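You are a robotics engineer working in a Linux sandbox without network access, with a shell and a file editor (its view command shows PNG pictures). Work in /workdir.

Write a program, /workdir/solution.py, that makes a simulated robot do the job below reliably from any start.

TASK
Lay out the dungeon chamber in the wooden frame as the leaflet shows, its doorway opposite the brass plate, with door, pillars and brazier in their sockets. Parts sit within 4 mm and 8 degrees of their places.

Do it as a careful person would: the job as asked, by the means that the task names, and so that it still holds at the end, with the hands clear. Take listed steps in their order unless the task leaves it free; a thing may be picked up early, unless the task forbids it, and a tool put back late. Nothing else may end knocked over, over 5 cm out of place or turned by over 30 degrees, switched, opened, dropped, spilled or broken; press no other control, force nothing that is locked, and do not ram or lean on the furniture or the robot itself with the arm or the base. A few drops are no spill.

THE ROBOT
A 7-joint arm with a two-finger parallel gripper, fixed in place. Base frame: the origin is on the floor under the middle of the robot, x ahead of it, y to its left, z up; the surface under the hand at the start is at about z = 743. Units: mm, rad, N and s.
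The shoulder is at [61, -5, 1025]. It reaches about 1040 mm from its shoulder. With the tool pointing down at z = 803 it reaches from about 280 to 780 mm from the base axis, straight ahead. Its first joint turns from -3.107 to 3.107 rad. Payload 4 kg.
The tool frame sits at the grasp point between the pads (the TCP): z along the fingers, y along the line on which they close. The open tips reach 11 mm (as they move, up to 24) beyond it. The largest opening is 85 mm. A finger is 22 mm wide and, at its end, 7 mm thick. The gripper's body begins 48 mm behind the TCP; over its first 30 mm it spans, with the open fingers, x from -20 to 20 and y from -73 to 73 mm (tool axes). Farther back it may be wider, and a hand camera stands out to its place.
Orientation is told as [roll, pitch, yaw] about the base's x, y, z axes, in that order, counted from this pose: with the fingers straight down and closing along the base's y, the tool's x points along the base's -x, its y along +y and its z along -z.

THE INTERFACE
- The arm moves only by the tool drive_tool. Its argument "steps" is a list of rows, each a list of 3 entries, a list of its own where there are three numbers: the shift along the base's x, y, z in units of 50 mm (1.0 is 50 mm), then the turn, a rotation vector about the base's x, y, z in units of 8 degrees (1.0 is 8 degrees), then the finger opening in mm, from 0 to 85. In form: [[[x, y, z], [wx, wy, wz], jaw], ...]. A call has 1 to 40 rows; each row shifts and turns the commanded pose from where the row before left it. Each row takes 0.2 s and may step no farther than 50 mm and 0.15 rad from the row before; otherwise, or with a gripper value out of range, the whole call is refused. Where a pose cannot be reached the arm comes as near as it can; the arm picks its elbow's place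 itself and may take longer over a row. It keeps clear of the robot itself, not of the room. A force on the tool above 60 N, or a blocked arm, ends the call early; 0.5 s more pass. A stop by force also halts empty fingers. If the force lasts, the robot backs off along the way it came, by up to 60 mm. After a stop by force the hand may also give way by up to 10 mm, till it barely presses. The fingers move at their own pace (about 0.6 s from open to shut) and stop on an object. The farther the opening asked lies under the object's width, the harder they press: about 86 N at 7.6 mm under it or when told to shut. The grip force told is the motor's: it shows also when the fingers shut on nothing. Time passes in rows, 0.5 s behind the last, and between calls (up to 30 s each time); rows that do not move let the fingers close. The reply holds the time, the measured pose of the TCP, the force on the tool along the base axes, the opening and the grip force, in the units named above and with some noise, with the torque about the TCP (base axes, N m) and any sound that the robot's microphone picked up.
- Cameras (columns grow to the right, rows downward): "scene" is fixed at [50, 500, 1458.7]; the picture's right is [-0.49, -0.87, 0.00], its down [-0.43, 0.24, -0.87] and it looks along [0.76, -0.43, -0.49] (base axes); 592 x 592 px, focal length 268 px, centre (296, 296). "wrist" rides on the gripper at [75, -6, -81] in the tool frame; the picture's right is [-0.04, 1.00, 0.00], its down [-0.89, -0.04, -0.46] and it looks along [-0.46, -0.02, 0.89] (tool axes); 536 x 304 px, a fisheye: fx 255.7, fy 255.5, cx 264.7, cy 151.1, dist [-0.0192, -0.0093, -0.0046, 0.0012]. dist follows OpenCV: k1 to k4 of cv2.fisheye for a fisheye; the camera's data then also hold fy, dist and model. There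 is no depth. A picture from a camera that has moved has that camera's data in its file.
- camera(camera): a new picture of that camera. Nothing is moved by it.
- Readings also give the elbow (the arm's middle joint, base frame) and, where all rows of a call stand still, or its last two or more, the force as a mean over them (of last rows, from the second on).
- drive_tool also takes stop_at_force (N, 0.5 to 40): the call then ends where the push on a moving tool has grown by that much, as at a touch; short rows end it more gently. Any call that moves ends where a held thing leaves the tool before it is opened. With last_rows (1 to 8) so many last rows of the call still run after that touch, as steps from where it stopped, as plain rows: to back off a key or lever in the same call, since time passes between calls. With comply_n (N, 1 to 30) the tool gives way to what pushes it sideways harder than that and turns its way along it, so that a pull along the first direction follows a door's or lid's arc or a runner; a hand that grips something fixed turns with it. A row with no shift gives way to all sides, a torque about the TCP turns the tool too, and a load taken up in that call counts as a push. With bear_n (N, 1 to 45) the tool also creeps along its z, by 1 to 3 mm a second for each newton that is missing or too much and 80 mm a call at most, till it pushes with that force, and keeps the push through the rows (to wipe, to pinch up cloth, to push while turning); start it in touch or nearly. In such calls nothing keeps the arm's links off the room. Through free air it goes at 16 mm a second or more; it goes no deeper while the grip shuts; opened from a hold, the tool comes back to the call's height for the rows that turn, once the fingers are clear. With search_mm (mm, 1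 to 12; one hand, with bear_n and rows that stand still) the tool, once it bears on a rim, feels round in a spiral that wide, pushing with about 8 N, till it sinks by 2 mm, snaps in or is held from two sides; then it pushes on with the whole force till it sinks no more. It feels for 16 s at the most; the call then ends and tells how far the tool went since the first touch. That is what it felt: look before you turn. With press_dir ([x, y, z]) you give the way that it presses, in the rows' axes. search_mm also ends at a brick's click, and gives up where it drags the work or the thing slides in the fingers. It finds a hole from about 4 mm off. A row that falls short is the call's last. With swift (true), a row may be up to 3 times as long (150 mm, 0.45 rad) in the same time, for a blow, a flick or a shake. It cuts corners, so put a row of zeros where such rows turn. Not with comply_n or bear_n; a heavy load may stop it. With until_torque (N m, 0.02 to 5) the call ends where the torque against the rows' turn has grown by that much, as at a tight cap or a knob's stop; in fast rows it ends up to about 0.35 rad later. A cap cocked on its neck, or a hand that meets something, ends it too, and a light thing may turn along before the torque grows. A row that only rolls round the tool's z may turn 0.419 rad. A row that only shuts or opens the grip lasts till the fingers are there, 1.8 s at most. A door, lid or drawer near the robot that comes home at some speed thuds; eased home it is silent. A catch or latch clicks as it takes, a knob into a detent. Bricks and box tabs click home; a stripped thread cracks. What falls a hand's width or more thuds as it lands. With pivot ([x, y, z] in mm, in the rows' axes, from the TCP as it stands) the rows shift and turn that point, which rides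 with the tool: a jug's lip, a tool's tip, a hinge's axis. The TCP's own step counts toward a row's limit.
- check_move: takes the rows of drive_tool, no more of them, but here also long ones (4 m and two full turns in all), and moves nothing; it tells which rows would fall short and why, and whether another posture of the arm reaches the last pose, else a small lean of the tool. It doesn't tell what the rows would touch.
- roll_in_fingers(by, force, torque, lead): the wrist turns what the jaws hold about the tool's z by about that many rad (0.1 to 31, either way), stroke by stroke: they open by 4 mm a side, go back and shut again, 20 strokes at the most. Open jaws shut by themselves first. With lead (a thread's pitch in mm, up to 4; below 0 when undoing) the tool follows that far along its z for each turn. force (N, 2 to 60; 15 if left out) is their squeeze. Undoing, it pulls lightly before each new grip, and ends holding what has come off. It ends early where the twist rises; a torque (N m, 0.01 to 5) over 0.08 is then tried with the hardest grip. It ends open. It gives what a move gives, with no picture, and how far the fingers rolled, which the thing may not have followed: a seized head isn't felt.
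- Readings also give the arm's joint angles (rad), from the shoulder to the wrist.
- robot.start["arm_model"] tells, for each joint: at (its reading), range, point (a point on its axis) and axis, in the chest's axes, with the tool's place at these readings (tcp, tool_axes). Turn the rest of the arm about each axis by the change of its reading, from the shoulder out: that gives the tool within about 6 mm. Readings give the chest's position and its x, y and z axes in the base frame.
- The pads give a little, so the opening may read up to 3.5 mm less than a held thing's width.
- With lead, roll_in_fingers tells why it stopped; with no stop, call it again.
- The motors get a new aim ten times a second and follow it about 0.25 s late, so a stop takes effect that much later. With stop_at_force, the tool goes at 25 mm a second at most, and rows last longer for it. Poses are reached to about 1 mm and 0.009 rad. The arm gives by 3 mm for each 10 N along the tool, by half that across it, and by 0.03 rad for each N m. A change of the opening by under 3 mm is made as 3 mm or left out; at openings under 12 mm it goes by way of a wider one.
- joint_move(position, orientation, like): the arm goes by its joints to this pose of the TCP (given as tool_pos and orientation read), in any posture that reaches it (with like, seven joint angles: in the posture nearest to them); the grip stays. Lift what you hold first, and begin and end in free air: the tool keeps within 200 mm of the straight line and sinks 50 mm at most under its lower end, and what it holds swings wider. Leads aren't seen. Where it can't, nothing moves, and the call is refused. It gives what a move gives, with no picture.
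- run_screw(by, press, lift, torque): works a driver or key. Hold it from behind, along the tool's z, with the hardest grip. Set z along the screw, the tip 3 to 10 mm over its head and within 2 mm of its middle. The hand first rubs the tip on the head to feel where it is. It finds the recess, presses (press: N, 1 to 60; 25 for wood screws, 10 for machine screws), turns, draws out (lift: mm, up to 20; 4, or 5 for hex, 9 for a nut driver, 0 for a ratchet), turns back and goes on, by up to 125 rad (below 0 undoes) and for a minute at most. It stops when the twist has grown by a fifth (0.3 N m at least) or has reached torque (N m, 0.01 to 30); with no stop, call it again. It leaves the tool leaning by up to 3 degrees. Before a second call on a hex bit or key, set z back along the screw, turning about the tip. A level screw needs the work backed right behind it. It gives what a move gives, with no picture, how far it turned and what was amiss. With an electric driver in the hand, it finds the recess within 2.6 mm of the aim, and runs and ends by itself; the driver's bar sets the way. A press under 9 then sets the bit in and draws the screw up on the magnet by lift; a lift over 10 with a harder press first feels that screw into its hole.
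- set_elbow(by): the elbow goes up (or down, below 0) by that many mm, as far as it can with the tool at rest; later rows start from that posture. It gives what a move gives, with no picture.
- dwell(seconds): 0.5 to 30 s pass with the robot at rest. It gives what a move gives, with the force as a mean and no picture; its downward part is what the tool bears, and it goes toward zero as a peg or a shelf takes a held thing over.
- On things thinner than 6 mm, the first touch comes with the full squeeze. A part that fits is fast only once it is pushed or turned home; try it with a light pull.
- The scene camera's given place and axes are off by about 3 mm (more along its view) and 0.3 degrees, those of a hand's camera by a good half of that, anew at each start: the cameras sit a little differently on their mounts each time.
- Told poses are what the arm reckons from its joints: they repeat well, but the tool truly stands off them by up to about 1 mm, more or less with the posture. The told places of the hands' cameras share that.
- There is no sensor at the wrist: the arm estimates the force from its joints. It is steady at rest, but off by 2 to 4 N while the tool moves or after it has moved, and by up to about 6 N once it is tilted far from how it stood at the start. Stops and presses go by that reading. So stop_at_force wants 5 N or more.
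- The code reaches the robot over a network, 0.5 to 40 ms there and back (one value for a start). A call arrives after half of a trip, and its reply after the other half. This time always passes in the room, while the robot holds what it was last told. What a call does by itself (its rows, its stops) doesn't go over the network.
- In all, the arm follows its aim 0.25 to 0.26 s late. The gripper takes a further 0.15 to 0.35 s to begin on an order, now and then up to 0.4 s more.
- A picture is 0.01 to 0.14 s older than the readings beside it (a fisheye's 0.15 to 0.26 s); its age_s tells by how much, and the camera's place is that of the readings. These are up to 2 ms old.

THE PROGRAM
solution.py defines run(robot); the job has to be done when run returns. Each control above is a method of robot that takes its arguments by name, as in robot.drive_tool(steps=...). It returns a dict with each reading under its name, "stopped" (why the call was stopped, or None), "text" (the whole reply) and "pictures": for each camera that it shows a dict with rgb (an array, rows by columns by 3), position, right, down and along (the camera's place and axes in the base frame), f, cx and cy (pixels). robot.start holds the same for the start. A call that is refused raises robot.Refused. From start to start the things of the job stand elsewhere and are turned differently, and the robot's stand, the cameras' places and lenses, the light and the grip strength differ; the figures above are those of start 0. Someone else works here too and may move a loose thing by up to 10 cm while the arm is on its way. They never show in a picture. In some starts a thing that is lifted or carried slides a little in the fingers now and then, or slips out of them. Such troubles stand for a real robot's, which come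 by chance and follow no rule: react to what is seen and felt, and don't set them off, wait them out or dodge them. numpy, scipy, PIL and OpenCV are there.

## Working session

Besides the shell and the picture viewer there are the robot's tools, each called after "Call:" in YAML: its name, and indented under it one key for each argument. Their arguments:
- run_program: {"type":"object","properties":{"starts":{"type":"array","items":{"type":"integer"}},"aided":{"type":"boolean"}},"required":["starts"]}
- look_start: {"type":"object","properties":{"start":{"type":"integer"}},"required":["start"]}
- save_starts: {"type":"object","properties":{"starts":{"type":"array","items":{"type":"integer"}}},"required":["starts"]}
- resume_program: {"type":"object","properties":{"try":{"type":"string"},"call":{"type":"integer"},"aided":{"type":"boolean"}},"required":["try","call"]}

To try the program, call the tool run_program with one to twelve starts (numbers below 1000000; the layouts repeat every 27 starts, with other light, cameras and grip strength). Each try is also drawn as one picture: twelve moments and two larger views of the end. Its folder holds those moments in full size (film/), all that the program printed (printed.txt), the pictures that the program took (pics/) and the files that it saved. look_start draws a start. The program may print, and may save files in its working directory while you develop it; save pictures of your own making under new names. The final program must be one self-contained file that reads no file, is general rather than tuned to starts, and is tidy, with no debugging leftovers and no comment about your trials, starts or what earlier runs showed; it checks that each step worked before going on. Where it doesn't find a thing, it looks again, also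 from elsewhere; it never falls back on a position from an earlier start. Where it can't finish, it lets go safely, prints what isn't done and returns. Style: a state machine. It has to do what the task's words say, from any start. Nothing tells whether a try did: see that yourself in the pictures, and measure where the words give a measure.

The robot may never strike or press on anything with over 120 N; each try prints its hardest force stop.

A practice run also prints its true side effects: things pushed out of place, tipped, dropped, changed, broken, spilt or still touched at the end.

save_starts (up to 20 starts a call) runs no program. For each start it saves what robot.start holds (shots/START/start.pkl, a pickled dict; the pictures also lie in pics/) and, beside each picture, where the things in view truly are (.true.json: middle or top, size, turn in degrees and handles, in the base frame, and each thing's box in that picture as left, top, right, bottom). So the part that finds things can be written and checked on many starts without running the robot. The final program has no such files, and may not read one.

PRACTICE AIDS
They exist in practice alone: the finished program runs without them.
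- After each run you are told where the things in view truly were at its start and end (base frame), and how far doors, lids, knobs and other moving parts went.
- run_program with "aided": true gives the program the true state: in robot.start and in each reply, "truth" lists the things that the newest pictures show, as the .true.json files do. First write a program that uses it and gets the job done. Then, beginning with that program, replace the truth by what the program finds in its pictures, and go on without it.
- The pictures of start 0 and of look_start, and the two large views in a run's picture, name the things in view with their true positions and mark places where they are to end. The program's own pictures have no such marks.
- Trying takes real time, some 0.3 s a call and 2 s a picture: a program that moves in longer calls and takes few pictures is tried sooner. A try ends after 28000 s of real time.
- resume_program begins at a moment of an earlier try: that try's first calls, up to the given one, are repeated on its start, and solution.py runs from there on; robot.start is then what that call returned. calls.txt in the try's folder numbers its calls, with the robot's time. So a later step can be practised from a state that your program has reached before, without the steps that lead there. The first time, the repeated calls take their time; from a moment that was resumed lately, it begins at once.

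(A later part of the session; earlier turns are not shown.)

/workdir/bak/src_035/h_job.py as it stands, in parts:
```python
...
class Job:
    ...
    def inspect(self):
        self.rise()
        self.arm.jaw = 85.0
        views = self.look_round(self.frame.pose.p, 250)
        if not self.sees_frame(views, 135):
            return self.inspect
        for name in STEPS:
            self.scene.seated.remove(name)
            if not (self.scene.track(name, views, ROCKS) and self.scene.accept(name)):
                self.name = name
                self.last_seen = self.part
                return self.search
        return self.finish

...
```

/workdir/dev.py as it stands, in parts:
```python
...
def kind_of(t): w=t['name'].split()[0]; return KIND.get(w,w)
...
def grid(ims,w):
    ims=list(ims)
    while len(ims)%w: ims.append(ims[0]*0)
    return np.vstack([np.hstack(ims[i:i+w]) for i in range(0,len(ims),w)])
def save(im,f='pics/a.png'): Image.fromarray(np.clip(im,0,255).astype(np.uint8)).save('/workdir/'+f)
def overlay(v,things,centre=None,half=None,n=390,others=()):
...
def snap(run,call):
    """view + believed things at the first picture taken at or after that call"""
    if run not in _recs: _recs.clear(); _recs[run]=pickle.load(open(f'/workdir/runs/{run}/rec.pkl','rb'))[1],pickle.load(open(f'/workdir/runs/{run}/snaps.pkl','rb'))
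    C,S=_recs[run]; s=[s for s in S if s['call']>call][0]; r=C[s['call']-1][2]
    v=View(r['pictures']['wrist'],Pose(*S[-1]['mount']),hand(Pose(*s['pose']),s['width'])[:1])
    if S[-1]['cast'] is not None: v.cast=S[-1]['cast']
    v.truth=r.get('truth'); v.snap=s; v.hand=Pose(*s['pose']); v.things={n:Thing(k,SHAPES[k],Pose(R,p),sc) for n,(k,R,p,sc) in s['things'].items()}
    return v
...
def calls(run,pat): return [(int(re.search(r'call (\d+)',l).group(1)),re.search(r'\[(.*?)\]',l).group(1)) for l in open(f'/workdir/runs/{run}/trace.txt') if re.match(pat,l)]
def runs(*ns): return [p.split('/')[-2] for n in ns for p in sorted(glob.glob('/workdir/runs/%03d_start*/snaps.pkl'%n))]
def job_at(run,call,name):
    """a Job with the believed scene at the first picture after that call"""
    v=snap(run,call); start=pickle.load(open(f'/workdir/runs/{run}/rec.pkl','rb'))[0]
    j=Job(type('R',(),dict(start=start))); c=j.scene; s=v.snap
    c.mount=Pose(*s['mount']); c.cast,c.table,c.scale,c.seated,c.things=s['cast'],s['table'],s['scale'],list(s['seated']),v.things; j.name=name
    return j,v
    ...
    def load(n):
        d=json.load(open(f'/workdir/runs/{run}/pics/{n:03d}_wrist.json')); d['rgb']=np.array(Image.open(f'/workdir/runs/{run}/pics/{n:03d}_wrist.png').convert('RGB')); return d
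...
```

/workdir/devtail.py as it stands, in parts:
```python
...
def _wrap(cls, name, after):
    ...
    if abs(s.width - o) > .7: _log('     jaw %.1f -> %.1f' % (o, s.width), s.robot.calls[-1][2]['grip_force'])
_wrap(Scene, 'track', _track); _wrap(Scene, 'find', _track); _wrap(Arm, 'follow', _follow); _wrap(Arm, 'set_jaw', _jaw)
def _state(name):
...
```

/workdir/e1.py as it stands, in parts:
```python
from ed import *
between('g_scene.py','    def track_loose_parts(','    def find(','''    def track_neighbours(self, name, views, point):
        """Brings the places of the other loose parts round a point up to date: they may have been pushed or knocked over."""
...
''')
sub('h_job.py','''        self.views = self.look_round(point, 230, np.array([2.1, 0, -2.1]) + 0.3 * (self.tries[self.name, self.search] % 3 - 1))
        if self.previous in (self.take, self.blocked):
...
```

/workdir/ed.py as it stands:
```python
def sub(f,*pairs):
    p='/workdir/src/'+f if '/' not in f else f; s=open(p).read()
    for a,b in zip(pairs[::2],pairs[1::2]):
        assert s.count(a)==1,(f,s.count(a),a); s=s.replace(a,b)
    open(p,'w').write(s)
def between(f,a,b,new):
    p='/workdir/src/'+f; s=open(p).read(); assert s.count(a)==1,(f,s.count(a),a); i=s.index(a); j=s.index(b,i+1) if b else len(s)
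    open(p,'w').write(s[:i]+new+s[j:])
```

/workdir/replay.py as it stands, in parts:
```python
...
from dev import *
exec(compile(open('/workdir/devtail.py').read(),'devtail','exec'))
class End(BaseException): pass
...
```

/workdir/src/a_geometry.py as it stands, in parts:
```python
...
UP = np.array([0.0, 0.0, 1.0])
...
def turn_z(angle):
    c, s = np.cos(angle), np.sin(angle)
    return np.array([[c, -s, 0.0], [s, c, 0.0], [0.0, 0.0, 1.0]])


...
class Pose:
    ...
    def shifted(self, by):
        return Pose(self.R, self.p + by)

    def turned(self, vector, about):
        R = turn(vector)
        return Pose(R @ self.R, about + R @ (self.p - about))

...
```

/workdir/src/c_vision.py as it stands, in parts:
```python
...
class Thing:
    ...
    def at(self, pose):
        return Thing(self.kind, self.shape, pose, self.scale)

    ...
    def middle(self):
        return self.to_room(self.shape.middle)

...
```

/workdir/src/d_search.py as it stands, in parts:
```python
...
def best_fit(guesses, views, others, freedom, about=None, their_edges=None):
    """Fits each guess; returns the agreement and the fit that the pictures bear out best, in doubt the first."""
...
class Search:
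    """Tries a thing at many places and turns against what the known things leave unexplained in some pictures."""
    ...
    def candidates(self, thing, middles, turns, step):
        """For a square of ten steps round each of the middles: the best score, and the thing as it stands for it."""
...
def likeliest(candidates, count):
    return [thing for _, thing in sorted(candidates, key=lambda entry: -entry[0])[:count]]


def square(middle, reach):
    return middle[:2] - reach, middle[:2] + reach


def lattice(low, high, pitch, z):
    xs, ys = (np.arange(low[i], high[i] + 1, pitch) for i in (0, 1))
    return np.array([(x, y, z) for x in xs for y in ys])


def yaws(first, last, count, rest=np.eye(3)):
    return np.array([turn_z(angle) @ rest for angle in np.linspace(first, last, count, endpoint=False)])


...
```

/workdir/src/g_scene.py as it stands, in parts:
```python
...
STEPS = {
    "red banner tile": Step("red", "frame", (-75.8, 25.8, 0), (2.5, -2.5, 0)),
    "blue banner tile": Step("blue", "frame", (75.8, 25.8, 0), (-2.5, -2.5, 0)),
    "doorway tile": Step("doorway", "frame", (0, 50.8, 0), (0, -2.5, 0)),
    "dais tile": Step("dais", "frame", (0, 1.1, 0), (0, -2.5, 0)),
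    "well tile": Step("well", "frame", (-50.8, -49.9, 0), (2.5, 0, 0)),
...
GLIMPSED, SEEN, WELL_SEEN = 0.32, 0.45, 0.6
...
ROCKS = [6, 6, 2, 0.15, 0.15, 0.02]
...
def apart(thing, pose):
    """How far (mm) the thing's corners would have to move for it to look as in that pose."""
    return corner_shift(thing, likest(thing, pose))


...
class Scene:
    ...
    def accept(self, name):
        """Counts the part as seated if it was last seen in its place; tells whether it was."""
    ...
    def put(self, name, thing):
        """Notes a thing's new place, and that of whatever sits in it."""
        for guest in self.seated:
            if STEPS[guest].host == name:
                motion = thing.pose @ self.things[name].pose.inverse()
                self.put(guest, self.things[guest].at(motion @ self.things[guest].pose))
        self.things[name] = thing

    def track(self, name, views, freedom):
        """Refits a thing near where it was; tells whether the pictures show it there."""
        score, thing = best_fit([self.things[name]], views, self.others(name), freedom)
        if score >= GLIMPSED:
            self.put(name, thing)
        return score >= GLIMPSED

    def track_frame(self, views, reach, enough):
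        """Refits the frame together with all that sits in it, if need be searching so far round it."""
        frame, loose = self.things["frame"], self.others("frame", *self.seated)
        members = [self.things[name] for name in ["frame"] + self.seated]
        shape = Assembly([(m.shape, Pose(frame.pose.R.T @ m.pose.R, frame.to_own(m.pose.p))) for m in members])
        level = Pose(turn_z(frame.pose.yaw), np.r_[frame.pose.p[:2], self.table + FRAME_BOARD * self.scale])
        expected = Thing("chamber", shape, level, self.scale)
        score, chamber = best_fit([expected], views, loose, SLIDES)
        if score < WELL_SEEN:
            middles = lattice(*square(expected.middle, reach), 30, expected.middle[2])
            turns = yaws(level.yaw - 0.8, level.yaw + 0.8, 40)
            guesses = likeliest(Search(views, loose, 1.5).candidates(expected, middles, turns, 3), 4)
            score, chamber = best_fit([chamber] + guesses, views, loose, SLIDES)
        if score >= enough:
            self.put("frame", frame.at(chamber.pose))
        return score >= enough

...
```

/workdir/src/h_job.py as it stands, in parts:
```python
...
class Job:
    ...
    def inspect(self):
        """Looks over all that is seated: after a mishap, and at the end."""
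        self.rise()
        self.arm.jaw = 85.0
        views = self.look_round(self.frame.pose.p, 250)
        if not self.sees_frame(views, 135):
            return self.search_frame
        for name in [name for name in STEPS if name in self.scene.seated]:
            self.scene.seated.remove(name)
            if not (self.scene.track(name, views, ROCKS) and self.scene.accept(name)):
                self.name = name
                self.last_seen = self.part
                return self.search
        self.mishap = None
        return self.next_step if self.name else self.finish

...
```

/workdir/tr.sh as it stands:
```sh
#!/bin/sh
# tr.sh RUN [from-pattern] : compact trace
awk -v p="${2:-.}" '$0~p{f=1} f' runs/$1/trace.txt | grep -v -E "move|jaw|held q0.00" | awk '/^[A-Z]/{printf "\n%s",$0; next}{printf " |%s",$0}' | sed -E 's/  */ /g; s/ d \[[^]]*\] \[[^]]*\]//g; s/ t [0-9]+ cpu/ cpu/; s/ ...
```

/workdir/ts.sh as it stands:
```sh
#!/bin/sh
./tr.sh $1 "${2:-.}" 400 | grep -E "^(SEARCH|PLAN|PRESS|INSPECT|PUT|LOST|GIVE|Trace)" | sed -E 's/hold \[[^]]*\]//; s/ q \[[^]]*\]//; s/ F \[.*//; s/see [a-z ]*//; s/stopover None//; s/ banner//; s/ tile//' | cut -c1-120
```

```bash
cd /workdir && python3 - <<'E'
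from ed import *
sub('g_scene.py','''    def track_frame(self''','''    def still_seated(self, name, views):
        """Whether a seated part is seen in its place. Pushed along its edges it would half match, so that is tried."""
        self.seated.remove(name)
        part, others = self.things[name], self.others(name)
        score, seen = best_fit([part], views, others, ROCKS)
        if score < WELL_SEEN:
            turns = yaws(part.pose.yaw - 0.3, part.pose.yaw + 0.35, 13)
            middles = lattice(*square(part.middle, 20), 20, part.middle[2])
            guesses = likeliest(Search(views, [], 1.5).candidates(part, middles, turns, 2), 3)
            score, seen = best_fit([part] + guesses, views, others, ROCKS)
        if score >= GLIMPSED:
            self.put(name, seen)
        return score >= GLIMPSED and self.accept(name)

    def track_frame(self''')
sub('h_job.py','''        for name in [name for name in STEPS if name in self.scene.seated]:
            self.scene.seated.remove(name)
            if not (self.scene.track(name, views, ROCKS) and self.scene.accept(name)):
''','''        for name in STEPS:
            if name in self.scene.seated and not self.scene.still_seated(name, views):
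''')
E
cat > t14.py <<'E'
from dev import *
np.set_printoptions(precision=1,suppress=True,linewidth=200)
import random
random.seed(1)
Q={}
for r in runs(*range(28,40)):
    T=open(f'runs/{r}/trace.txt').read()
    for blk in T.split('INSPECT')[1:]:
        for m in re.finditer(r'see (.*?) True q([\d.]+)',blk.split('\nFINISH')[0][:3000]): Q.setdefault(m.group(1),[]).append(float(m.group(2)))
for k,q in Q.items(): print(k,len(q),sorted(q)[:4],np.median(q))
for run in runs(36)[:5]:
    c0=calls(run,'INSPECT')[-1][0]; j,v=job_at(run,c0,None); c=j.scene; V=[v]
    for _ in range(2): V.append(snap(run,V[-1].snap['call']))
    out=[]; things,seated=dict(c.things),list(c.seated); t0=time.time()
    for name in ('red banner tile','doorway tile','dais tile','well tile'):
        t=things[name]
        for d in (4,6,9,14,25):
            a=random.choice(range(8))*np.pi/4+t.pose.yaw; g=t.at(t.pose.shifted(d*turn_z(a)@X).turned(random.choice((0,0,1,-1))*d*0.01*UP,t.middle))
            c.things,c.seated=dict(things),list(seated); c.things[name]=g; c.still_seated(name,V)
            out.append('%d:%.0f'%(d,apart(t,c.things[name].pose)))
        out.append('|')
    c.things,c.seated=dict(things),list(seated); t1=time.time()
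    print(' '.join(out),[int(c.still_seated(n,V)) for n in STEPS],'%.0f %.0f'%(t1-t0,time.time()-t1))
E
python3 t14.py
```

```text
frame 57 [0.5, 0.53, 0.54, 0.55] 0.63
red banner tile 57 [0.6, 0.61, 0.62, 0.62] 0.71
blue banner tile 57 [0.55, 0.59, 0.6, 0.61] 0.71
doorway tile 57 [0.58, 0.61, 0.62, 0.63] 0.73
dais tile 57 [0.49, 0.54, 0.59, 0.59] 0.69
well tile 57 [0.59, 0.62, 0.65, 0.66] 0.78
stair tile 57 [0.61, 0.62, 0.63, 0.64] 0.76
door 57 [0.54, 0.58, 0.58, 0.61] 0.73
left pillar 57 [0.5, 0.52, 0.53, 0.53] 0.65
right pillar 57 [0.47, 0.52, 0.53, 0.54] 0.67
brazier 57 [0.42, 0.43, 0.44, 0.44] 0.54
4:0 6:0 9:0 14:0 25:0 | 4:1 6:1 9:1 14:1 25:1 | 4:1 6:1 9:1 14:1 25:1 | 4:1 6:1 9:1 14:1 25:1 | [1, 1, 1, 1, 1, 1, 1, 1, 1, 1] 7 0
4:1 6:1 9:1 14:1 25:1 | 4:1 6:1 9:1 14:1 25:0 | 4:1 6:1 9:1 14:1 25:1 | 4:1 6:1 9:1 14:1 25:1 | [1, 1, 1, 1, 1, 1, 1, 1, 1, 1] 6 0
4:1 6:1 9:1 14:1 25:1 | 4:1 6:1 9:1 14:1 25:1 | 4:1 6:1 9:1 14:1 25:1 | 4:1 6:1 9:1 14:1 25:1 | [1, 1, 1, 1, 1, 1, 1, 1, 1, 1] 8 1
4:1 6:1 9:1 14:1 25:1 | 4:1 6:1 9:1 14:1 25:1 | 4:1 6:1 9:1 14:1 25:1 | 4:1 6:1 9:1 14:1 25:1 | [1, 1, 1, 1, 1, 1, 1, 1, 1, 1] 8 1
4:1 6:1 9:1 14:1 25:1 | 4:0 6:1 9:0 14:0 25:0 | 4:1 6:1 9:1 14:1 25:1 | 4:1 6:1 9:1 14:1 25:1 | [1, 1, 1, 1, 1, 1, 1, 1, 1, 1] 7 1
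```

```bash
cd /workdir && cat > t15.py <<'E'
from dev import *
n=0
for run in runs(*range(28,40)):
    I=calls(run,'INSPECT')
    if not I or 'laid out' not in open(f'runs/{run}/printed.txt').read(): continue
    try: j,v=job_at(run,I[-1][0],None)
    except KeyError: continue
    c=j.scene; V=[v]
    for _ in range(2): V.append(snap(run,V[-1].snap['call']))
    c.track_frame(V,135,SEEN); n+=1
    bad=[k for k in STEPS if not c.still_seated(k,V)]
    if bad: print(run,bad)
print(n,'checked')
E
python3 t15.py
python3 - <<'E'
from ed import *
sub('/workdir/devtail.py',"_wrap(Scene, 'find', _track);","_wrap(Scene, 'find', _track); _wrap(Scene, 'still_seated', _track);")
E
python3 mkres.py - - "{'blue banner tile':[('seat',(-135,10,0),(0,0,0.2))], 'well tile':[('seat',(20,70,0),(0.1,0,0.3))], 'stair tile':[('seat',(-90,20,0),(0,0.1,0))]}"
```

```text
57 checked
built
```

Call:
run_program:
  starts: [19,42,43,44,48,50]
  aided: true

```text
start 19: the program ran to its end; ended at 771 s after 291 calls; force stops 0; side effects: none; picture: runs/040_start19/film.png
truly, at the start (base frame, mm): terrain frame middle [551.0, 102.0, 744.0], turned -87.0 degrees; red banner tile middle [476.0, 334.0, 758.0], turned -9.0 degrees; blue banner tile middle [671.0, 363.0, 758.0], turned -88.0 degrees; doorway tile middle [526.0, -99.0, 758.0], turned 6.0 degrees; dais tile middle [503.0, 499.0, 748.0], turned -39.0 degrees; well tile middle [727.0, -48.0, 758.0], turned -60.0 degrees; stair tile middle [603.0, -181.0, 758.0], turned -141.0 degrees; arched door middle [554.0, -266.0, 765.0], turned 74.0 degrees; stone pillar middle [579.0, 266.0, 764.0], turned -81.0 degrees; stone pillar middle [734.0, 462.0, 764.0], turned -97.0 degrees; brazier middle [704.0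, -226.0, 758.0], turned -122.0 degrees
truly, at the end (base frame, mm): terrain frame middle [551.0, 102.0, 744.0], turned -87.0 degrees; red banner tile middle [574.0, 182.0, 770.0], turned -87.0 degrees; blue banner tile middle [581.0, 25.0, 770.0], turned -87.0 degrees; doorway tile middle [603.0, 106.0, 770.0], turned -87.0 degrees; dais tile middle [509.0, 99.0, 761.0], turned 95.0 degrees; well tile middle [572.0, 131.0, 780.0], turned -65.0 degrees; stair tile middle [603.0, -181.0, 758.0], turned -141.0 degrees; arched door middle [554.0, -266.0, 765.0], turned 74.0 degrees; stone pillar middle [579.0, 266.0, 764.0], turned -81.0 degrees; stone pillar middle [734.0, 462.0, 764.0], turned -97.0 degrees; brazier middle [704.0, -226.0, 758.0], turned -122.0 degrees; leaflet middle [908.0, 86.0, 872.0], turned -93.0 degrees
Not done: well tile, stair tile, door, left pillar, right pillar, brazier
{'approach': 9, 'blocked': 1, 'search': 4, 'lost': 3, 'inspect': 2, 'put_aside': 1, 'search_table': 6} cpu 455

start 42: the program ran to its end; ended at 660 s after 255 calls; force stops 0; side effects: none; picture: runs/040_start42/film.png
truly, at the start (base frame, mm): terrain frame middle [631.0, 76.0, 758.0], turned -85.0 degrees; red banner tile middle [645.0, 254.0, 772.0], turned -84.0 degrees; blue banner tile middle [742.0, -120.0, 772.0], turned -4.0 degrees; doorway tile middle [532.0, -192.0, 772.0], turned -178.0 degrees; dais tile middle [469.0, 451.0, 762.0], turned 30.0 degrees; well tile middle [534.0, -94.0, 772.0], turned -31.0 degrees; stair tile middle [513.0, 280.0, 772.0], turned -89.0 degrees; arched door middle [628.0, -242.0, 779.0], turned 162.0 degrees; stone pillar middle [587.0, 327.0, 778.0], turned -135.0 degrees; stone pillar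 middle [787.0, 405.0, 778.0], turned -119.0 degrees; brazier middle [651.0, -203.0, 772.0], turned -103.0 degrees; leaflet middle [913.0, -11.0, 891.0], turned -94.0 degrees
truly, at the end (base frame, mm): terrain frame middle [631.0, 76.0, 758.0], turned -85.0 degrees; red banner tile middle [650.0, 157.0, 784.0], turned -85.0 degrees; blue banner tile middle [664.0, 0.0, 784.0], turned -85.0 degrees; doorway tile middle [683.0, 81.0, 784.0], turned -85.0 degrees; dais tile middle [610.0, 74.0, 774.0], turned 98.0 degrees; well tile middle [653.0, 111.0, 794.0], turned -65.0 degrees; stair tile middle [513.0, 280.0, 772.0], turned -89.0 degrees; arched door middle [628.0, -242.0, 779.0], turned 162.0 degrees; stone pillar middle [587.0, 327.0, 778.0], turned -135.0 degrees; stone pillar middle [787.0, 405.0, 778.0], turned -119.0 degrees; brazier middle [651.0, -203.0, 772.0], turned -103.0 degrees; leaflet middle [913.0, -11.0, 891.0], turned -94.0 degrees
Not done: well tile, stair tile, door, left pillar, right pillar, brazier
{'approach': 7, 'lost': 2, 'search': 2, 'search_table': 6} cpu 436

start 43: the program ran to its end; ended at 806 s after 387 calls; force stops 0; side effects: none; picture: runs/040_start43/film.png
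truly, at the start (base frame, mm): terrain frame middle [585.0, -54.0, 740.0], turned -100.0 degrees; red banner tile middle [761.0, 13.0, 753.0], turned -114.0 degrees; blue banner tile middle [446.0, -318.0, 753.0], turned -129.0 degrees; doorway tile middle [684.0, -215.0, 753.0], turned -139.0 degrees; dais tile middle [613.0, 283.0, 743.0], turned -5.0 degrees; well tile middle [559.0, -220.0, 753.0], turned -17.0 degrees; stair tile middle [562.0, 179.0, 753.0], turned -122.0 degrees; arched door middle [753.0, 135.0, 759.0], turned -92.0 degrees; stone pillar middle [681.0, -374.0, 758.0], turned -125.0 degrees; stone pillar middle [625.0, -355.0, 758.0], turned -117.0 degrees; brazier middle [884.0, 245.0, 753.0], turned -89.0 degrees
truly, at the end (base frame, mm): terrain frame middle [585.0, -54.0, 740.0], turned -100.0 degrees; red banner tile middle [622.0, 14.0, 764.0], turned -100.0 degrees; blue banner tile middle [597.0, -131.0, 764.0], turned -100.0 degrees; doorway tile middle [633.0, -63.0, 764.0], turned -100.0 degrees; dais tile middle [586.0, -54.0, 755.0], turned 80.0 degrees; well tile middle [546.0, 2.0, 764.0], turned -100.0 degrees; stair tile middle [529.0, -94.0, 764.0], turned -99.0 degrees; arched door middle [647.0, -66.0, 774.0], turned -100.0 degrees; stone pillar middle [608.0, 4.0, 773.0], turned -9.0 degrees; stone pillar middle [587.0, -117.0, 773.0], turned 171.0 degrees; brazier middle [586.0, -54.0, 785.0], turned -100.0 degrees; leaflet middle [978.0, -155.0, 854.0], turned -104.0 degrees
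The chamber is laid out.
{'straighten': 2, 'approach': 18, 'lost': 3, 'search': 4, 'inspect': 5} cpu 228

start 44: the program ran to its end; ended at 1242 s after 509 calls; force stops 0; side effects: none; picture: runs/040_start44/film.png
truly, at the start (base frame, mm): terrain frame middle [615.0, 250.0, 759.0], turned -74.0 degrees; red banner tile middle [704.0, 503.0, 773.0], turned -42.0 degrees; blue banner tile middle [525.0, -4.0, 773.0], turned -92.0 degrees; doorway tile middle [816.0, 149.0, 773.0], turned -69.0 degrees; dais tile middle [400.0, 506.0, 763.0], turned -16.0 degrees; well tile middle [624.0, 73.0, 773.0], turned 25.0 degrees; stair tile middle [436.0, 363.0, 773.0], turned -93.0 degrees; arched door middle [744.0, -4.0, 779.0], turned 40.0 degrees; stone pillar middle [679.0, -8.0, 778.0], turned -28.0 degrees; stone pillar middle [579.0, 596.0, 778.0], turned -60.0 degrees; brazier middle [611.0, 436.0, 773.0], turned -124.0 degrees
truly, at the end (base frame, mm): terrain frame middle [616.0, 273.0, 759.0], turned -68.0 degrees; red banner tile middle [611.0, 354.0, 785.0], turned -68.0 degrees; blue banner tile middle [667.0, 210.0, 785.0], turned -68.0 degrees; doorway tile middle [661.0, 292.0, 785.0], turned -68.0 degrees; dais tile middle [569.0, 254.0, 775.0], turned 111.0 degrees; well tile middle [622.0, 298.0, 794.0], turned -67.0 degrees; stair tile middle [436.0, 363.0, 773.0], turned -93.0 degrees; arched door middle [744.0, -4.0, 779.0], turned 40.0 degrees; stone pillar middle [679.0, -8.0, 778.0], turned -28.0 degrees
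Not done: well tile, stair tile, door, left pillar, right pillar, brazier
{'approach': 13, 'lost': 3, 'search': 9, 'inspect': 8, 'put_aside': 2, 'search_frame': 6, 'miss': 7, 'search_table': 6} cpu 577

start 48: the program ran to its end; ended at 680 s after 270 calls; force stops 0; side effects: none; picture: runs/040_start48/film.png
truly, at the start (base frame, mm): terrain frame middle [704.0, -32.0, 744.0], turned -107.0 degrees; red banner tile middle [869.0, 136.0, 758.0], turned -105.0 degrees; blue banner tile middle [481.0, -314.0, 758.0], turned -116.0 degrees; doorway tile middle [638.0, -248.0, 758.0], turned -139.0 degrees; dais tile middle [611.0, 334.0, 748.0], turned -46.0 degrees; well tile middle [506.0, -220.0, 758.0], turned -12.0 degrees; stair tile middle [574.0, 175.0, 758.0], turned -84.0 degrees; arched door middle [588.0, -414.0, 764.0], turned 5.0 degrees; stone pillar middle [578.0, -331.0, 763.0], turned -134.0 degrees; stone pillar middle [831.0, 207.0, 763.0], turned -98.0 degrees; brazier middle [708.0, 165.0, 758.0], turned -131.0 degrees
truly, at the end (base frame, mm): terrain frame middle [705.0, -32.0, 744.0], turned -107.0 degrees; red banner tile middle [751.0, 34.0, 770.0], turned -107.0 degrees; blue banner tile middle [708.0, -114.0, 770.0], turned -107.0 degrees; doorway tile middle [753.0, -47.0, 770.0], turned -107.0 degrees; dais tile middle [683.0, -26.0, 760.0], turned 75.0 degrees; well tile middle [733.0, -4.0, 781.0], turned -69.0 degrees; stair tile middle [574.0, 175.0, 758.0], turned -84.0 degrees; arched door middle [588.0, -414.0, 764.0], turned 5.0 degrees; stone pillar middle [578.0, -331.0, 763.0], turned -134.0 degrees; stone pillar middle [831.0, 207.0, 763.0], turned -98.0 degrees; brazier middle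 [708.0, 165.0, 758.0], turned -131.0 degrees; leaflet middle [906.0, -196.0, 871.0], turned -102.0 degrees
Not done: well tile, stair tile, door, left pillar, right pillar, brazier
{'approach': 8, 'lost': 2, 'search': 2, 'search_table': 6} cpu 426

start 50: the program ran to its end; ended at 836 s after 381 calls; force stops 0; side effects: none; picture: runs/040_start50/film.png
truly, at the start (base frame, mm): terrain frame middle [554.0, 241.0, 747.0], turned -109.0 degrees; red banner tile middle [658.0, 474.0, 759.0], turned -87.0 degrees; blue banner tile middle [496.0, 0.0, 759.0], turned -63.0 degrees; doorway tile middle [827.0, 52.0, 759.0], turned -93.0 degrees; dais tile middle [499.0, 575.0, 750.0], turned 40.0 degrees; well tile middle [449.0, 408.0, 759.0], turned 59.0 degrees; stair tile middle [631.0, 10.0, 759.0], turned -168.0 degrees; arched door middle [711.0, -17.0, 765.0], turned 63.0 degrees; stone pillar middle [542.0, 418.0, 764.0], turned -61.0 degrees; stone pillar middle [601.0, -186.0, 764.0], turned -75.0 degrees; brazier middle [590.0, 417.0, 759.0], turned -67.0 degrees
truly, at the end (base frame, mm): terrain frame middle [555.0, 241.0, 747.0], turned -109.0 degrees; red banner tile middle [600.0, 300.0, 770.0], turned -109.0 degrees; blue banner tile middle [554.0, 166.0, 770.0], turned -109.0 degrees; doorway tile middle [600.0, 226.0, 770.0], turned -109.0 degrees; dais tile middle [556.0, 241.0, 761.0], turned 71.0 degrees; well tile middle [526.0, 301.0, 770.0], turned -109.0 degrees; stair tile middle [495.0, 212.0, 770.0], turned -109.0 degrees; arched door middle [612.0, 222.0, 780.0], turned 71.0 degrees; stone pillar middle [547.0, 181.0, 779.0], turned -20.0 degrees; stone pillar middle [585.0, 293.0, 779.0], turned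 -19.0 degrees; brazier middle [556.0, 241.0, 790.0], turned -21.0 degrees; leaflet middle [951.0, 271.0, 876.0], turned -76.0 degrees
The chamber is laid out.
{'approach': 17, 'lost': 3, 'search': 4, 'search_table': 1, 'inspect': 4, 'miss': 1} cpu 319
```

```bash
cd /workdir && for r in 19 42 48; do ./tr.sh 040_start$r "LOST .well" 170 | head -5; done; echo; ./ts.sh 040_start44 "LOST .blue" | head -60; python3 - <<'E'
from dev import *
ims=[]
for run in ('040_start19','040_start42','040_start48','040_start44'):
    c=[c for c,n in calls(run,'SEARCH ') if n=='well tile'][0 if run!='040_start19' else -1]
    v=snap(run,c)
    for _ in range(3):
        ims.append(overlay(v,[],v.things['frame'].middle,120)); v=snap(run,v.snap['call'])
save(grid(ims,3))
E
```

```text
LOST [well tile] call 194 cpu 144
SEARCH [well tile] call 194 cpu 144 | see well tile False q0.49 | see left pillar True q0.57 err [-1.3 0.5 0.3] yaw -0.3 tilt 0/0
SEARCH_TABLE [well tile] call 200 cpu 174 | see well tile False q0.49 
SEARCH_TABLE [well tile] call 215 cpu 221 | see well tile False q0.49 

LOST [well tile] call 158 cpu 99
SEARCH [well tile] call 158 cpu 99 | see well tile False q0.54 
SEARCH_TABLE [well tile] call 164 cpu 130 | see well tile False q0.52 
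SEARCH_TABLE [well tile] call 179 cpu 181 | see well tile False q0.50 

LOST [well tile] call 173 cpu 83
SEARCH [well tile] call 173 cpu 83 | see well tile False q0.67 
SEARCH_TABLE [well tile] call 179 cpu 119 | see well tile False q0.64 
SEARCH_TABLE [well tile] call 194 cpu 171 | see well tile False q0.65 

LOST [blue] call 60 cpu 45
SEARCH [blue] call 60 cpu 45 | True q0.47 err [-0.3 0.8 1.4] yaw 0.8 tilt 92/91 | see brazier True q0.46 err [ 0.2 -0.5 
PLAN [blue] call 66 cpu 92 | cost 0.0 width 10.0   tilt 92
INSPECT [blue] call 66 cpu 92 | True q0.57 err [-0.5 0.8 0.3] yaw -0.4 tilt 0/0 | see red banner tile True q0.67 err [-0
PLAN [blue] call 72 cpu 95 | cost 25.7 width 10.8  stopover [460. -40. 749.1] tilt 92
PLAN [blue] call 87 cpu 96 | cost 0.0 width 10.0   tilt 0
LOST [blue] call 96 cpu 97
SEARCH [blue] call 96 cpu 97 | True q0.66 err [ 0.6 -0.4 0.8] yaw 0.2 tilt 0/0 | see well tile True q0.65 err [ 0.2 -0.4
PLAN [blue] call 102 cpu 107 | cost 0.0 width 10.0   tilt 0
INSPECT [blue] call 102 cpu 107 | True q0.52 err [-0.5 0.6 1.4] yaw -0.4 tilt 0/0 | see red banner tile True q0.60 err [
PLAN [blue] call 108 cpu 109 | cost 0.0 width 10.0   tilt 0
PRESS [blue] call 120 cpu 111 | offset [-2.4 -1.8 0.4]
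PLAN [doorway] call 127 cpu 111 | cost 15.7 width 24.9  stopover [ 620. -120. 749.1] tilt 0
PLAN [doorway] call 143 cpu 114 | cost 0.0 width 10.0   tilt 0
PUT_ASIDE [doorway] call 152 cpu 115
PLAN [doorway] call 162 cpu 117 | cost 0.0 width 10.0  stopover [456.9 -30.7 749.1] tilt 0
INSPECT [doorway] call 162 cpu 117 | False q0.35 err [ 0.2 -22.1 0.1] yaw -6.3 tilt 0/0
SEARCH_FRAME [doorway] call 169 cpu 120 | False q0.40 err [ 0.2 -22.1 0.1] yaw -6.3 tilt 0/0
SEARCH_FRAME [doorway] call 175 cpu 123 | True q0.39 err [ 0.7 -0.1 1. ] yaw -0.2 tilt 0/0
SEARCH [doorway] call 181 cpu 127 | True q0.61 err [-0.2 -0.4 0.8] yaw -0.1 tilt 0/0
PLAN [doorway] call 187 cpu 133 | cost 0.0 width 10.0  stopover [456.9 -30.7 749.1] tilt 0
INSPECT [doorway] call 187 cpu 133 | False q0.32 err [ 0.7 -0.1 1. ] yaw -0.2 tilt 0/0
SEARCH_FRAME [doorway] call 193 cpu 137 | True q0.39 err [0.6 0.2 0.3] yaw -0.0 tilt 0/0
SEARCH [doorway] call 199 cpu 141 | True q0.65 err [ 0.2 -0.1 -0.5] yaw -0.1 tilt 0/0
PLAN [doorway] call 205 cpu 146 | cost 0.0 width 10.0  stopover [456.9 -30.7 749.1] tilt 0
INSPECT [doorway] call 205 cpu 146 | False q0.32 err [0.6 0.2 0.3] yaw -0.0 tilt 0/0
SEARCH_FRAME [doorway] call 211 cpu 150 | True q0.40 err [0.5 0.3 0.5] yaw -0.1 tilt 0/0
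SEARCH [doorway] call 217 cpu 153 | True q0.58 err [-0.1 -0.1 1. ] yaw -0.1 tilt 0/0
PLAN [doorway] call 223 cpu 162 | cost 0.0 width 10.0  stopover [456.9 -30.7 749.1] tilt 0
INSPECT [doorway] call 223 cpu 162 | True q0.33 err [0.9 0.7 1.1] yaw -0.3 tilt 0/0 | see red tile False q0.41 err [ 2.8
SEARCH [red] call 229 cpu 166 | True q0.46 err [ 0.2 0.7 -0.6] yaw -0.5 tilt 12/13 | see brazier True q0.40 err [-0.5 0.
PLAN [red] call 235 cpu 208 | cost 0.5 width 10.0   tilt 12
SEARCH_FRAME [red] call 243 cpu 209 | held q0.63/0.73 err [ 0.7 -1. 0.1] yaw 0.0 tilt 1/0 | held q0.72/0.72 err [-0.7 -0
SEARCH_FRAME [red] call 251 cpu 212 | held q0.72/0.72 err [ 1.1 -0.8 0.4] yaw 0.3 tilt 2/2 | held q0.67/0.67 err [-0.2 -
PRESS [red] call 264 cpu 216 | offset [-0.5 0.4 19.3]
PRESS [red] call 268 cpu 216 | offset [-0.1 -0.4 20.6]
PRESS [red] call 272 cpu 216 | offset [-0.2 -1.8 21.3]
PRESS [red] call 276 cpu 216 | offset [-0.4 0.7 19.3]
PRESS [red] call 280 cpu 216 | offset [-1.6 -0.6 20.9]
PRESS [red] call 284 cpu 216 | offset [ 0.5 -1.3 18.8]
PRESS [red] call 288 cpu 216 | offset [-1.2 -1.1 18.6]
PUT_ASIDE [red] call 290 cpu 216
PLAN [red] call 300 cpu 216 | cost 0.5 width 10.0  stopover [440. 139.8 749.1] tilt 0
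INSPECT [red] call 300 cpu 216 | True q0.40 err [0.4 0.3 0.5] yaw -0.2 tilt 0/0 | see blue banner tile False q0.17 err [
SEARCH [blue] call 307 cpu 219 | True q0.56 err [ 0.7 -0.3 0.6] yaw -0.4 tilt 0/0 | see well tile True q0.68 err [ 0.8 -
PLAN [blue] call 313 cpu 263 | cost 0.0 width 10.0   tilt 0
PRESS [blue] call 325 cpu 264 | offset [-1.7 -0.9 -0. ]
PLAN [red] call 332 cpu 265 | cost 0.0 width 10.0   tilt 0
INSPECT [red] call 332 cpu 265 | True q0.58 err [0.3 0.5 0.9] yaw -0.1 tilt 0/0 | see blue banner tile True q0.65 err [0
PLAN [red] call 339 cpu 267 | cost 0.0 width 10.0   tilt 0
PRESS [red] call 351 cpu 268 | offset [-0.4 0.6 0.3]
PLAN [doorway] call 356 cpu 268 | cost 0.0 width 10.0   tilt 0
PRESS [doorway] call 369 cpu 271 | offset [-0.2 -1.4 0.1]
PLAN [dais] call 376 cpu 272 | cost 0.0 width 30.5   tilt 0
PRESS [dais] call 389 cpu 273 | offset [-0.5 -2. -0.5]
PLAN [well] call 396 cpu 273 | cost 0.0 width 10.0   tilt 0
LOST [well] call 406 cpu 274
SEARCH [well] call 406 cpu 274 | False q0.32 | see brazier True q0.41 err [-0.4 0.4 -0.4] yaw 0.7 tilt 0/0
SEARCH_TABLE [well] call 412 cpu 305 | False q0.30 
SEARCH_TABLE [well] call 427 cpu 353 | False q0.31 
```

View /workdir/pics/a.png

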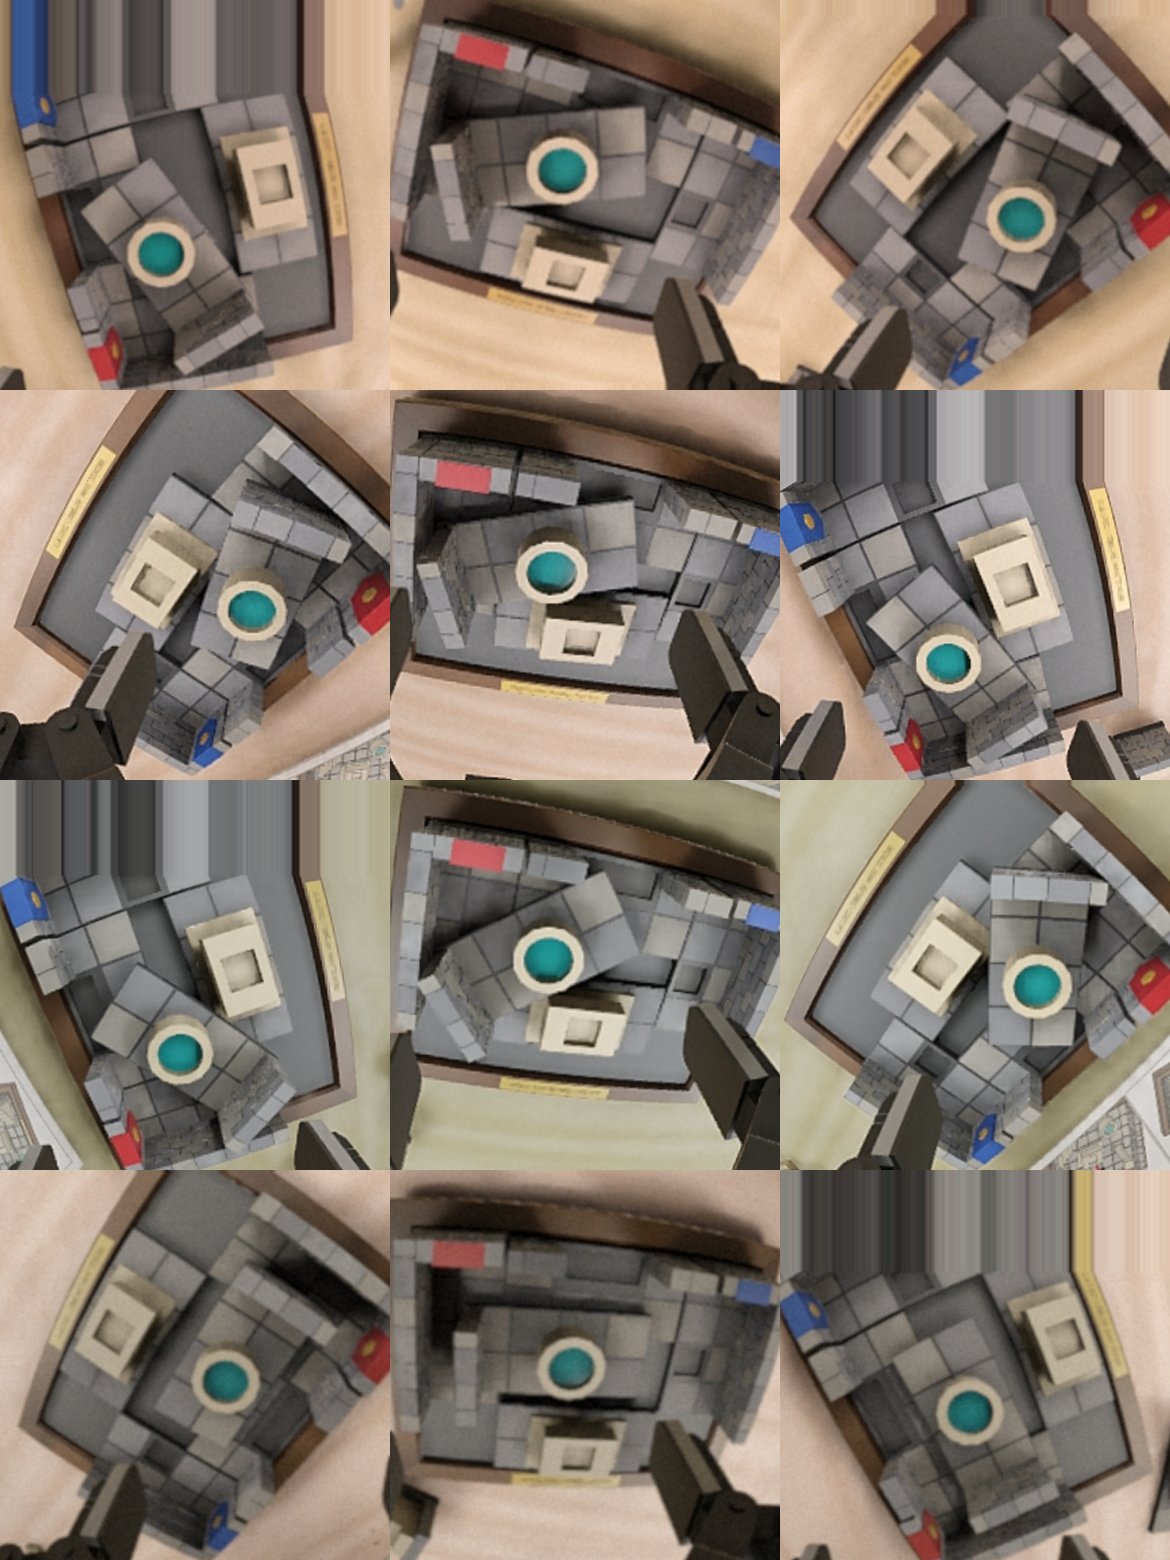

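```bash
cd /workdir && awk '/call 143 /{f=1} /call 162 /{f=0} f' runs/040_start44/trace.txt | cut -c1-200; python3 - <<'E'
from dev import *
np.set_printoptions(precision=1,suppress=True,linewidth=200)
run='040_start44'
st,C=pickle.load(open(f'runs/{run}/rec.pkl','rb'))
for i in range(146,162):
    n,k,r=C[i]
    print(i+1,n,r.get('tool_pos'),r.get('force'),[(kind_of(t),t['centre'],t['tilt']) for t in r.get('truth') or [] if kind_of(t) in('frame','doorway','red')])
ims=[]
for c in (150,153,156,160):
    v=snap(run,c); ims.append(v.rgb)
save(grid(ims,2))
E
```

```text
NEXT_STEP [doorway tile] call 143 t 332 cpu 114
PLAN [doorway tile] call 143 t 332 cpu 114
     cost 0.0 width 10.0 hold [34.8 19.4 38.8] stopover None q [-0.2  1.   0.   1.2  0.   1.  -1. ] tilt 0
APPROACH [doorway tile] call 143 t 332 cpu 114
     see doorway tile True q0.78 d [-0.7 -0.5  0. ] [-0.  0.  0.] err [ 0.   0.8 -0.8] yaw -0.1 tilt 0/0
TAKE [doorway tile] call 146 t 338 cpu 114
     move 6.0 True  off [ 0.  -0.4 -0.1] F [-0.9  0.1  2. ]
     see doorway tile True q0.74 d [-0.2 -0.  -0.4] [0.  0.1 0. ] err [-0.   1.  -0.4] yaw -0.2 tilt 0/0
     jaw 3.0 -> 10.3 55.4
CARRY [doorway tile] call 149 t 344 cpu 114
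AIM [doorway tile] call 151 t 349 cpu 114
     held q0.25/0.70 d [-3.3  0.4 17. ] [-0.  21.2  0.2] err [-0.2 -0.2  0.1] yaw -0.4 tilt 21/21
PUT_ASIDE [doorway tile] call 152 t 349 cpu 115
CARRY [doorway tile] call 153 t 351 cpu 115
AIM [doorway tile] call 154 t 354 cpu 115
     held q0.40/0.72 d [-0.9 -0.1  1.1] [0.1 0.  0. ] err [-0.4  0.6 -0.3] yaw -0.4 tilt 0/0
     move 6.0 True  off [-0.3  0.6  0.2] F [-1.  -0.1  2.6]
AIM [doorway tile] call 156 t 359 cpu 116
     held q0.37/0.67 d [0.5 0.  0.4] [-0.1 -0.1 -0.2] err [-0.3  0.6 -0.2] yaw -0.2 tilt 0/0
LOWER [doorway tile] call 157 t 359 cpu 117
     move 6.0 True  off [0.3 0.5 0.4] F [-0.9  0.   1.3]
     move 6.0 False stopped off [ 0.8 -0.5 20.3] F [-0.1 -0.4  2.4]
     offset [0.7 0.7 0.3] F [-0.1 -0.4  2.4] misses
LET_GO [doorway tile] call 159 t 363 cpu 117
CHECK [doorway tile] call 161 t 366 cpu 117
     see doorway tile True q0.70 d [ 0.3 -0.7  0.1] [0.1 0.  0.1] err [ 0.4  0.9 -1. ] yaw -0.4 tilt 0/0
147 drive_tool [651.6, -144.2, 787.9] [-0.9, 0.1, 2.0] [('frame', [616.0, 250.0, 759.0], 0), ('red', [620.0, 332.0, 785.0], 0), ('doorway', [621.0, -119.0, 773.0], 0)]
148 camera None None [('frame', [616.0, 250.0, 759.0], 0), ('red', [620.0, 332.0, 785.0], 0), ('doorway', [621.0, -119.0, 773.0], 0)]
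149 drive_tool [651.7, -144.2, 788.1] [-1.0, 0.0, 2.1] [('frame', [616.0, 250.0, 759.0], 0), ('red', [620.0, 332.0, 785.0], 0), ('doorway', [621.0, -119.0, 773.0], 0)]
150 drive_tool [652.4, -143.9, 880.1] [-0.8, 0.5, -0.2] [('frame', [616.0, 250.0, 759.0], 0), ('red', [620.0, 332.0, 785.0], 0), ('doorway', [624.0, -122.0, 835.0], 21)]
151 drive_tool [693.1, 235.5, 880.2] [0.2, -2.6, 0.7] [('frame', [615.0, 272.0, 759.0], 0), ('red', [608.0, 360.0, 791.0], 18), ('doorway', [666.0, 260.0, 835.0], 21)]
152 camera None None [('frame', [615.0, 272.0, 759.0], 0), ('red', [608.0, 360.0, 791.0], 18), ('doorway', [666.0, 260.0, 836.0], 21)]
153 drive_tool [693.3, 234.9, 926.2] [-0.3, -0.4, -1.1] [('frame', [615.0, 272.0, 759.0], 0), ('red', [609.0, 358.0, 790.0], 13), ('doorway', [666.0, 259.0, 881.0], 21)]
154 drive_tool [487.9, -68.3, 894.3] [-1.0, 0.3, 0.0] [('frame', [615.0, 272.0, 759.0], 0), ('red', [609.0, 358.0, 790.0], 13), ('doorway', [457.0, -30.0, 864.0], 0)]
155 camera None None [('frame', [615.0, 272.0, 759.0], 0), ('red', [609.0, 358.0, 790.0], 13), ('doorway', [457.0, -30.0, 864.0], 0)]
156 drive_tool [488.1, -68.9, 821.0] [-1.0, -0.1, 2.6] [('frame', [615.0, 272.0, 759.0], 0), ('red', [609.0, 358.0, 790.0], 13), ('doorway', [457.0, -31.0, 790.0], 0)]
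157 camera None None [('frame', [615.0, 272.0, 759.0], 0), ('red', [609.0, 358.0, 790.0], 13), ('doorway', [457.0, -31.0, 790.0], 0)]
158 drive_tool [488.6, -68.7, 814.4] [-0.9, 0.0, 1.3] [('frame', [615.0, 272.0, 759.0], 0), ('red', [609.0, 358.0, 790.0], 13), ('doorway', [458.0, -31.0, 784.0], 0)]
159 drive_tool [489.1, -69.7, 803.7] [-0.1, -0.4, 2.4] [('frame', [615.0, 272.0, 759.0], 0), ('red', [609.0, 358.0, 790.0], 13), ('doorway', [458.0, -32.0, 773.0], 0)]
160 drive_tool [489.0, -69.7, 803.7] [0.4, -0.9, 2.4] [('frame', [615.0, 272.0, 759.0], 0), ('red', [609.0, 358.0, 790.0], 13), ('doorway', [458.0, -32.0, 773.0], 0)]
161 drive_tool [492.2, -83.7, 841.3] [-0.3, 0.0, 0.0] [('frame', [615.0, 272.0, 759.0], 0), ('red', [609.0, 358.0, 790.0], 13), ('doorway', [458.0, -32.0, 773.0], 0)]
162 camera None None [('frame', [615.0, 272.0, 759.0], 0), ('red', [609.0, 358.0, 790.0], 13), ('doorway', [458.0, -32.0, 773.0], 0)]
```

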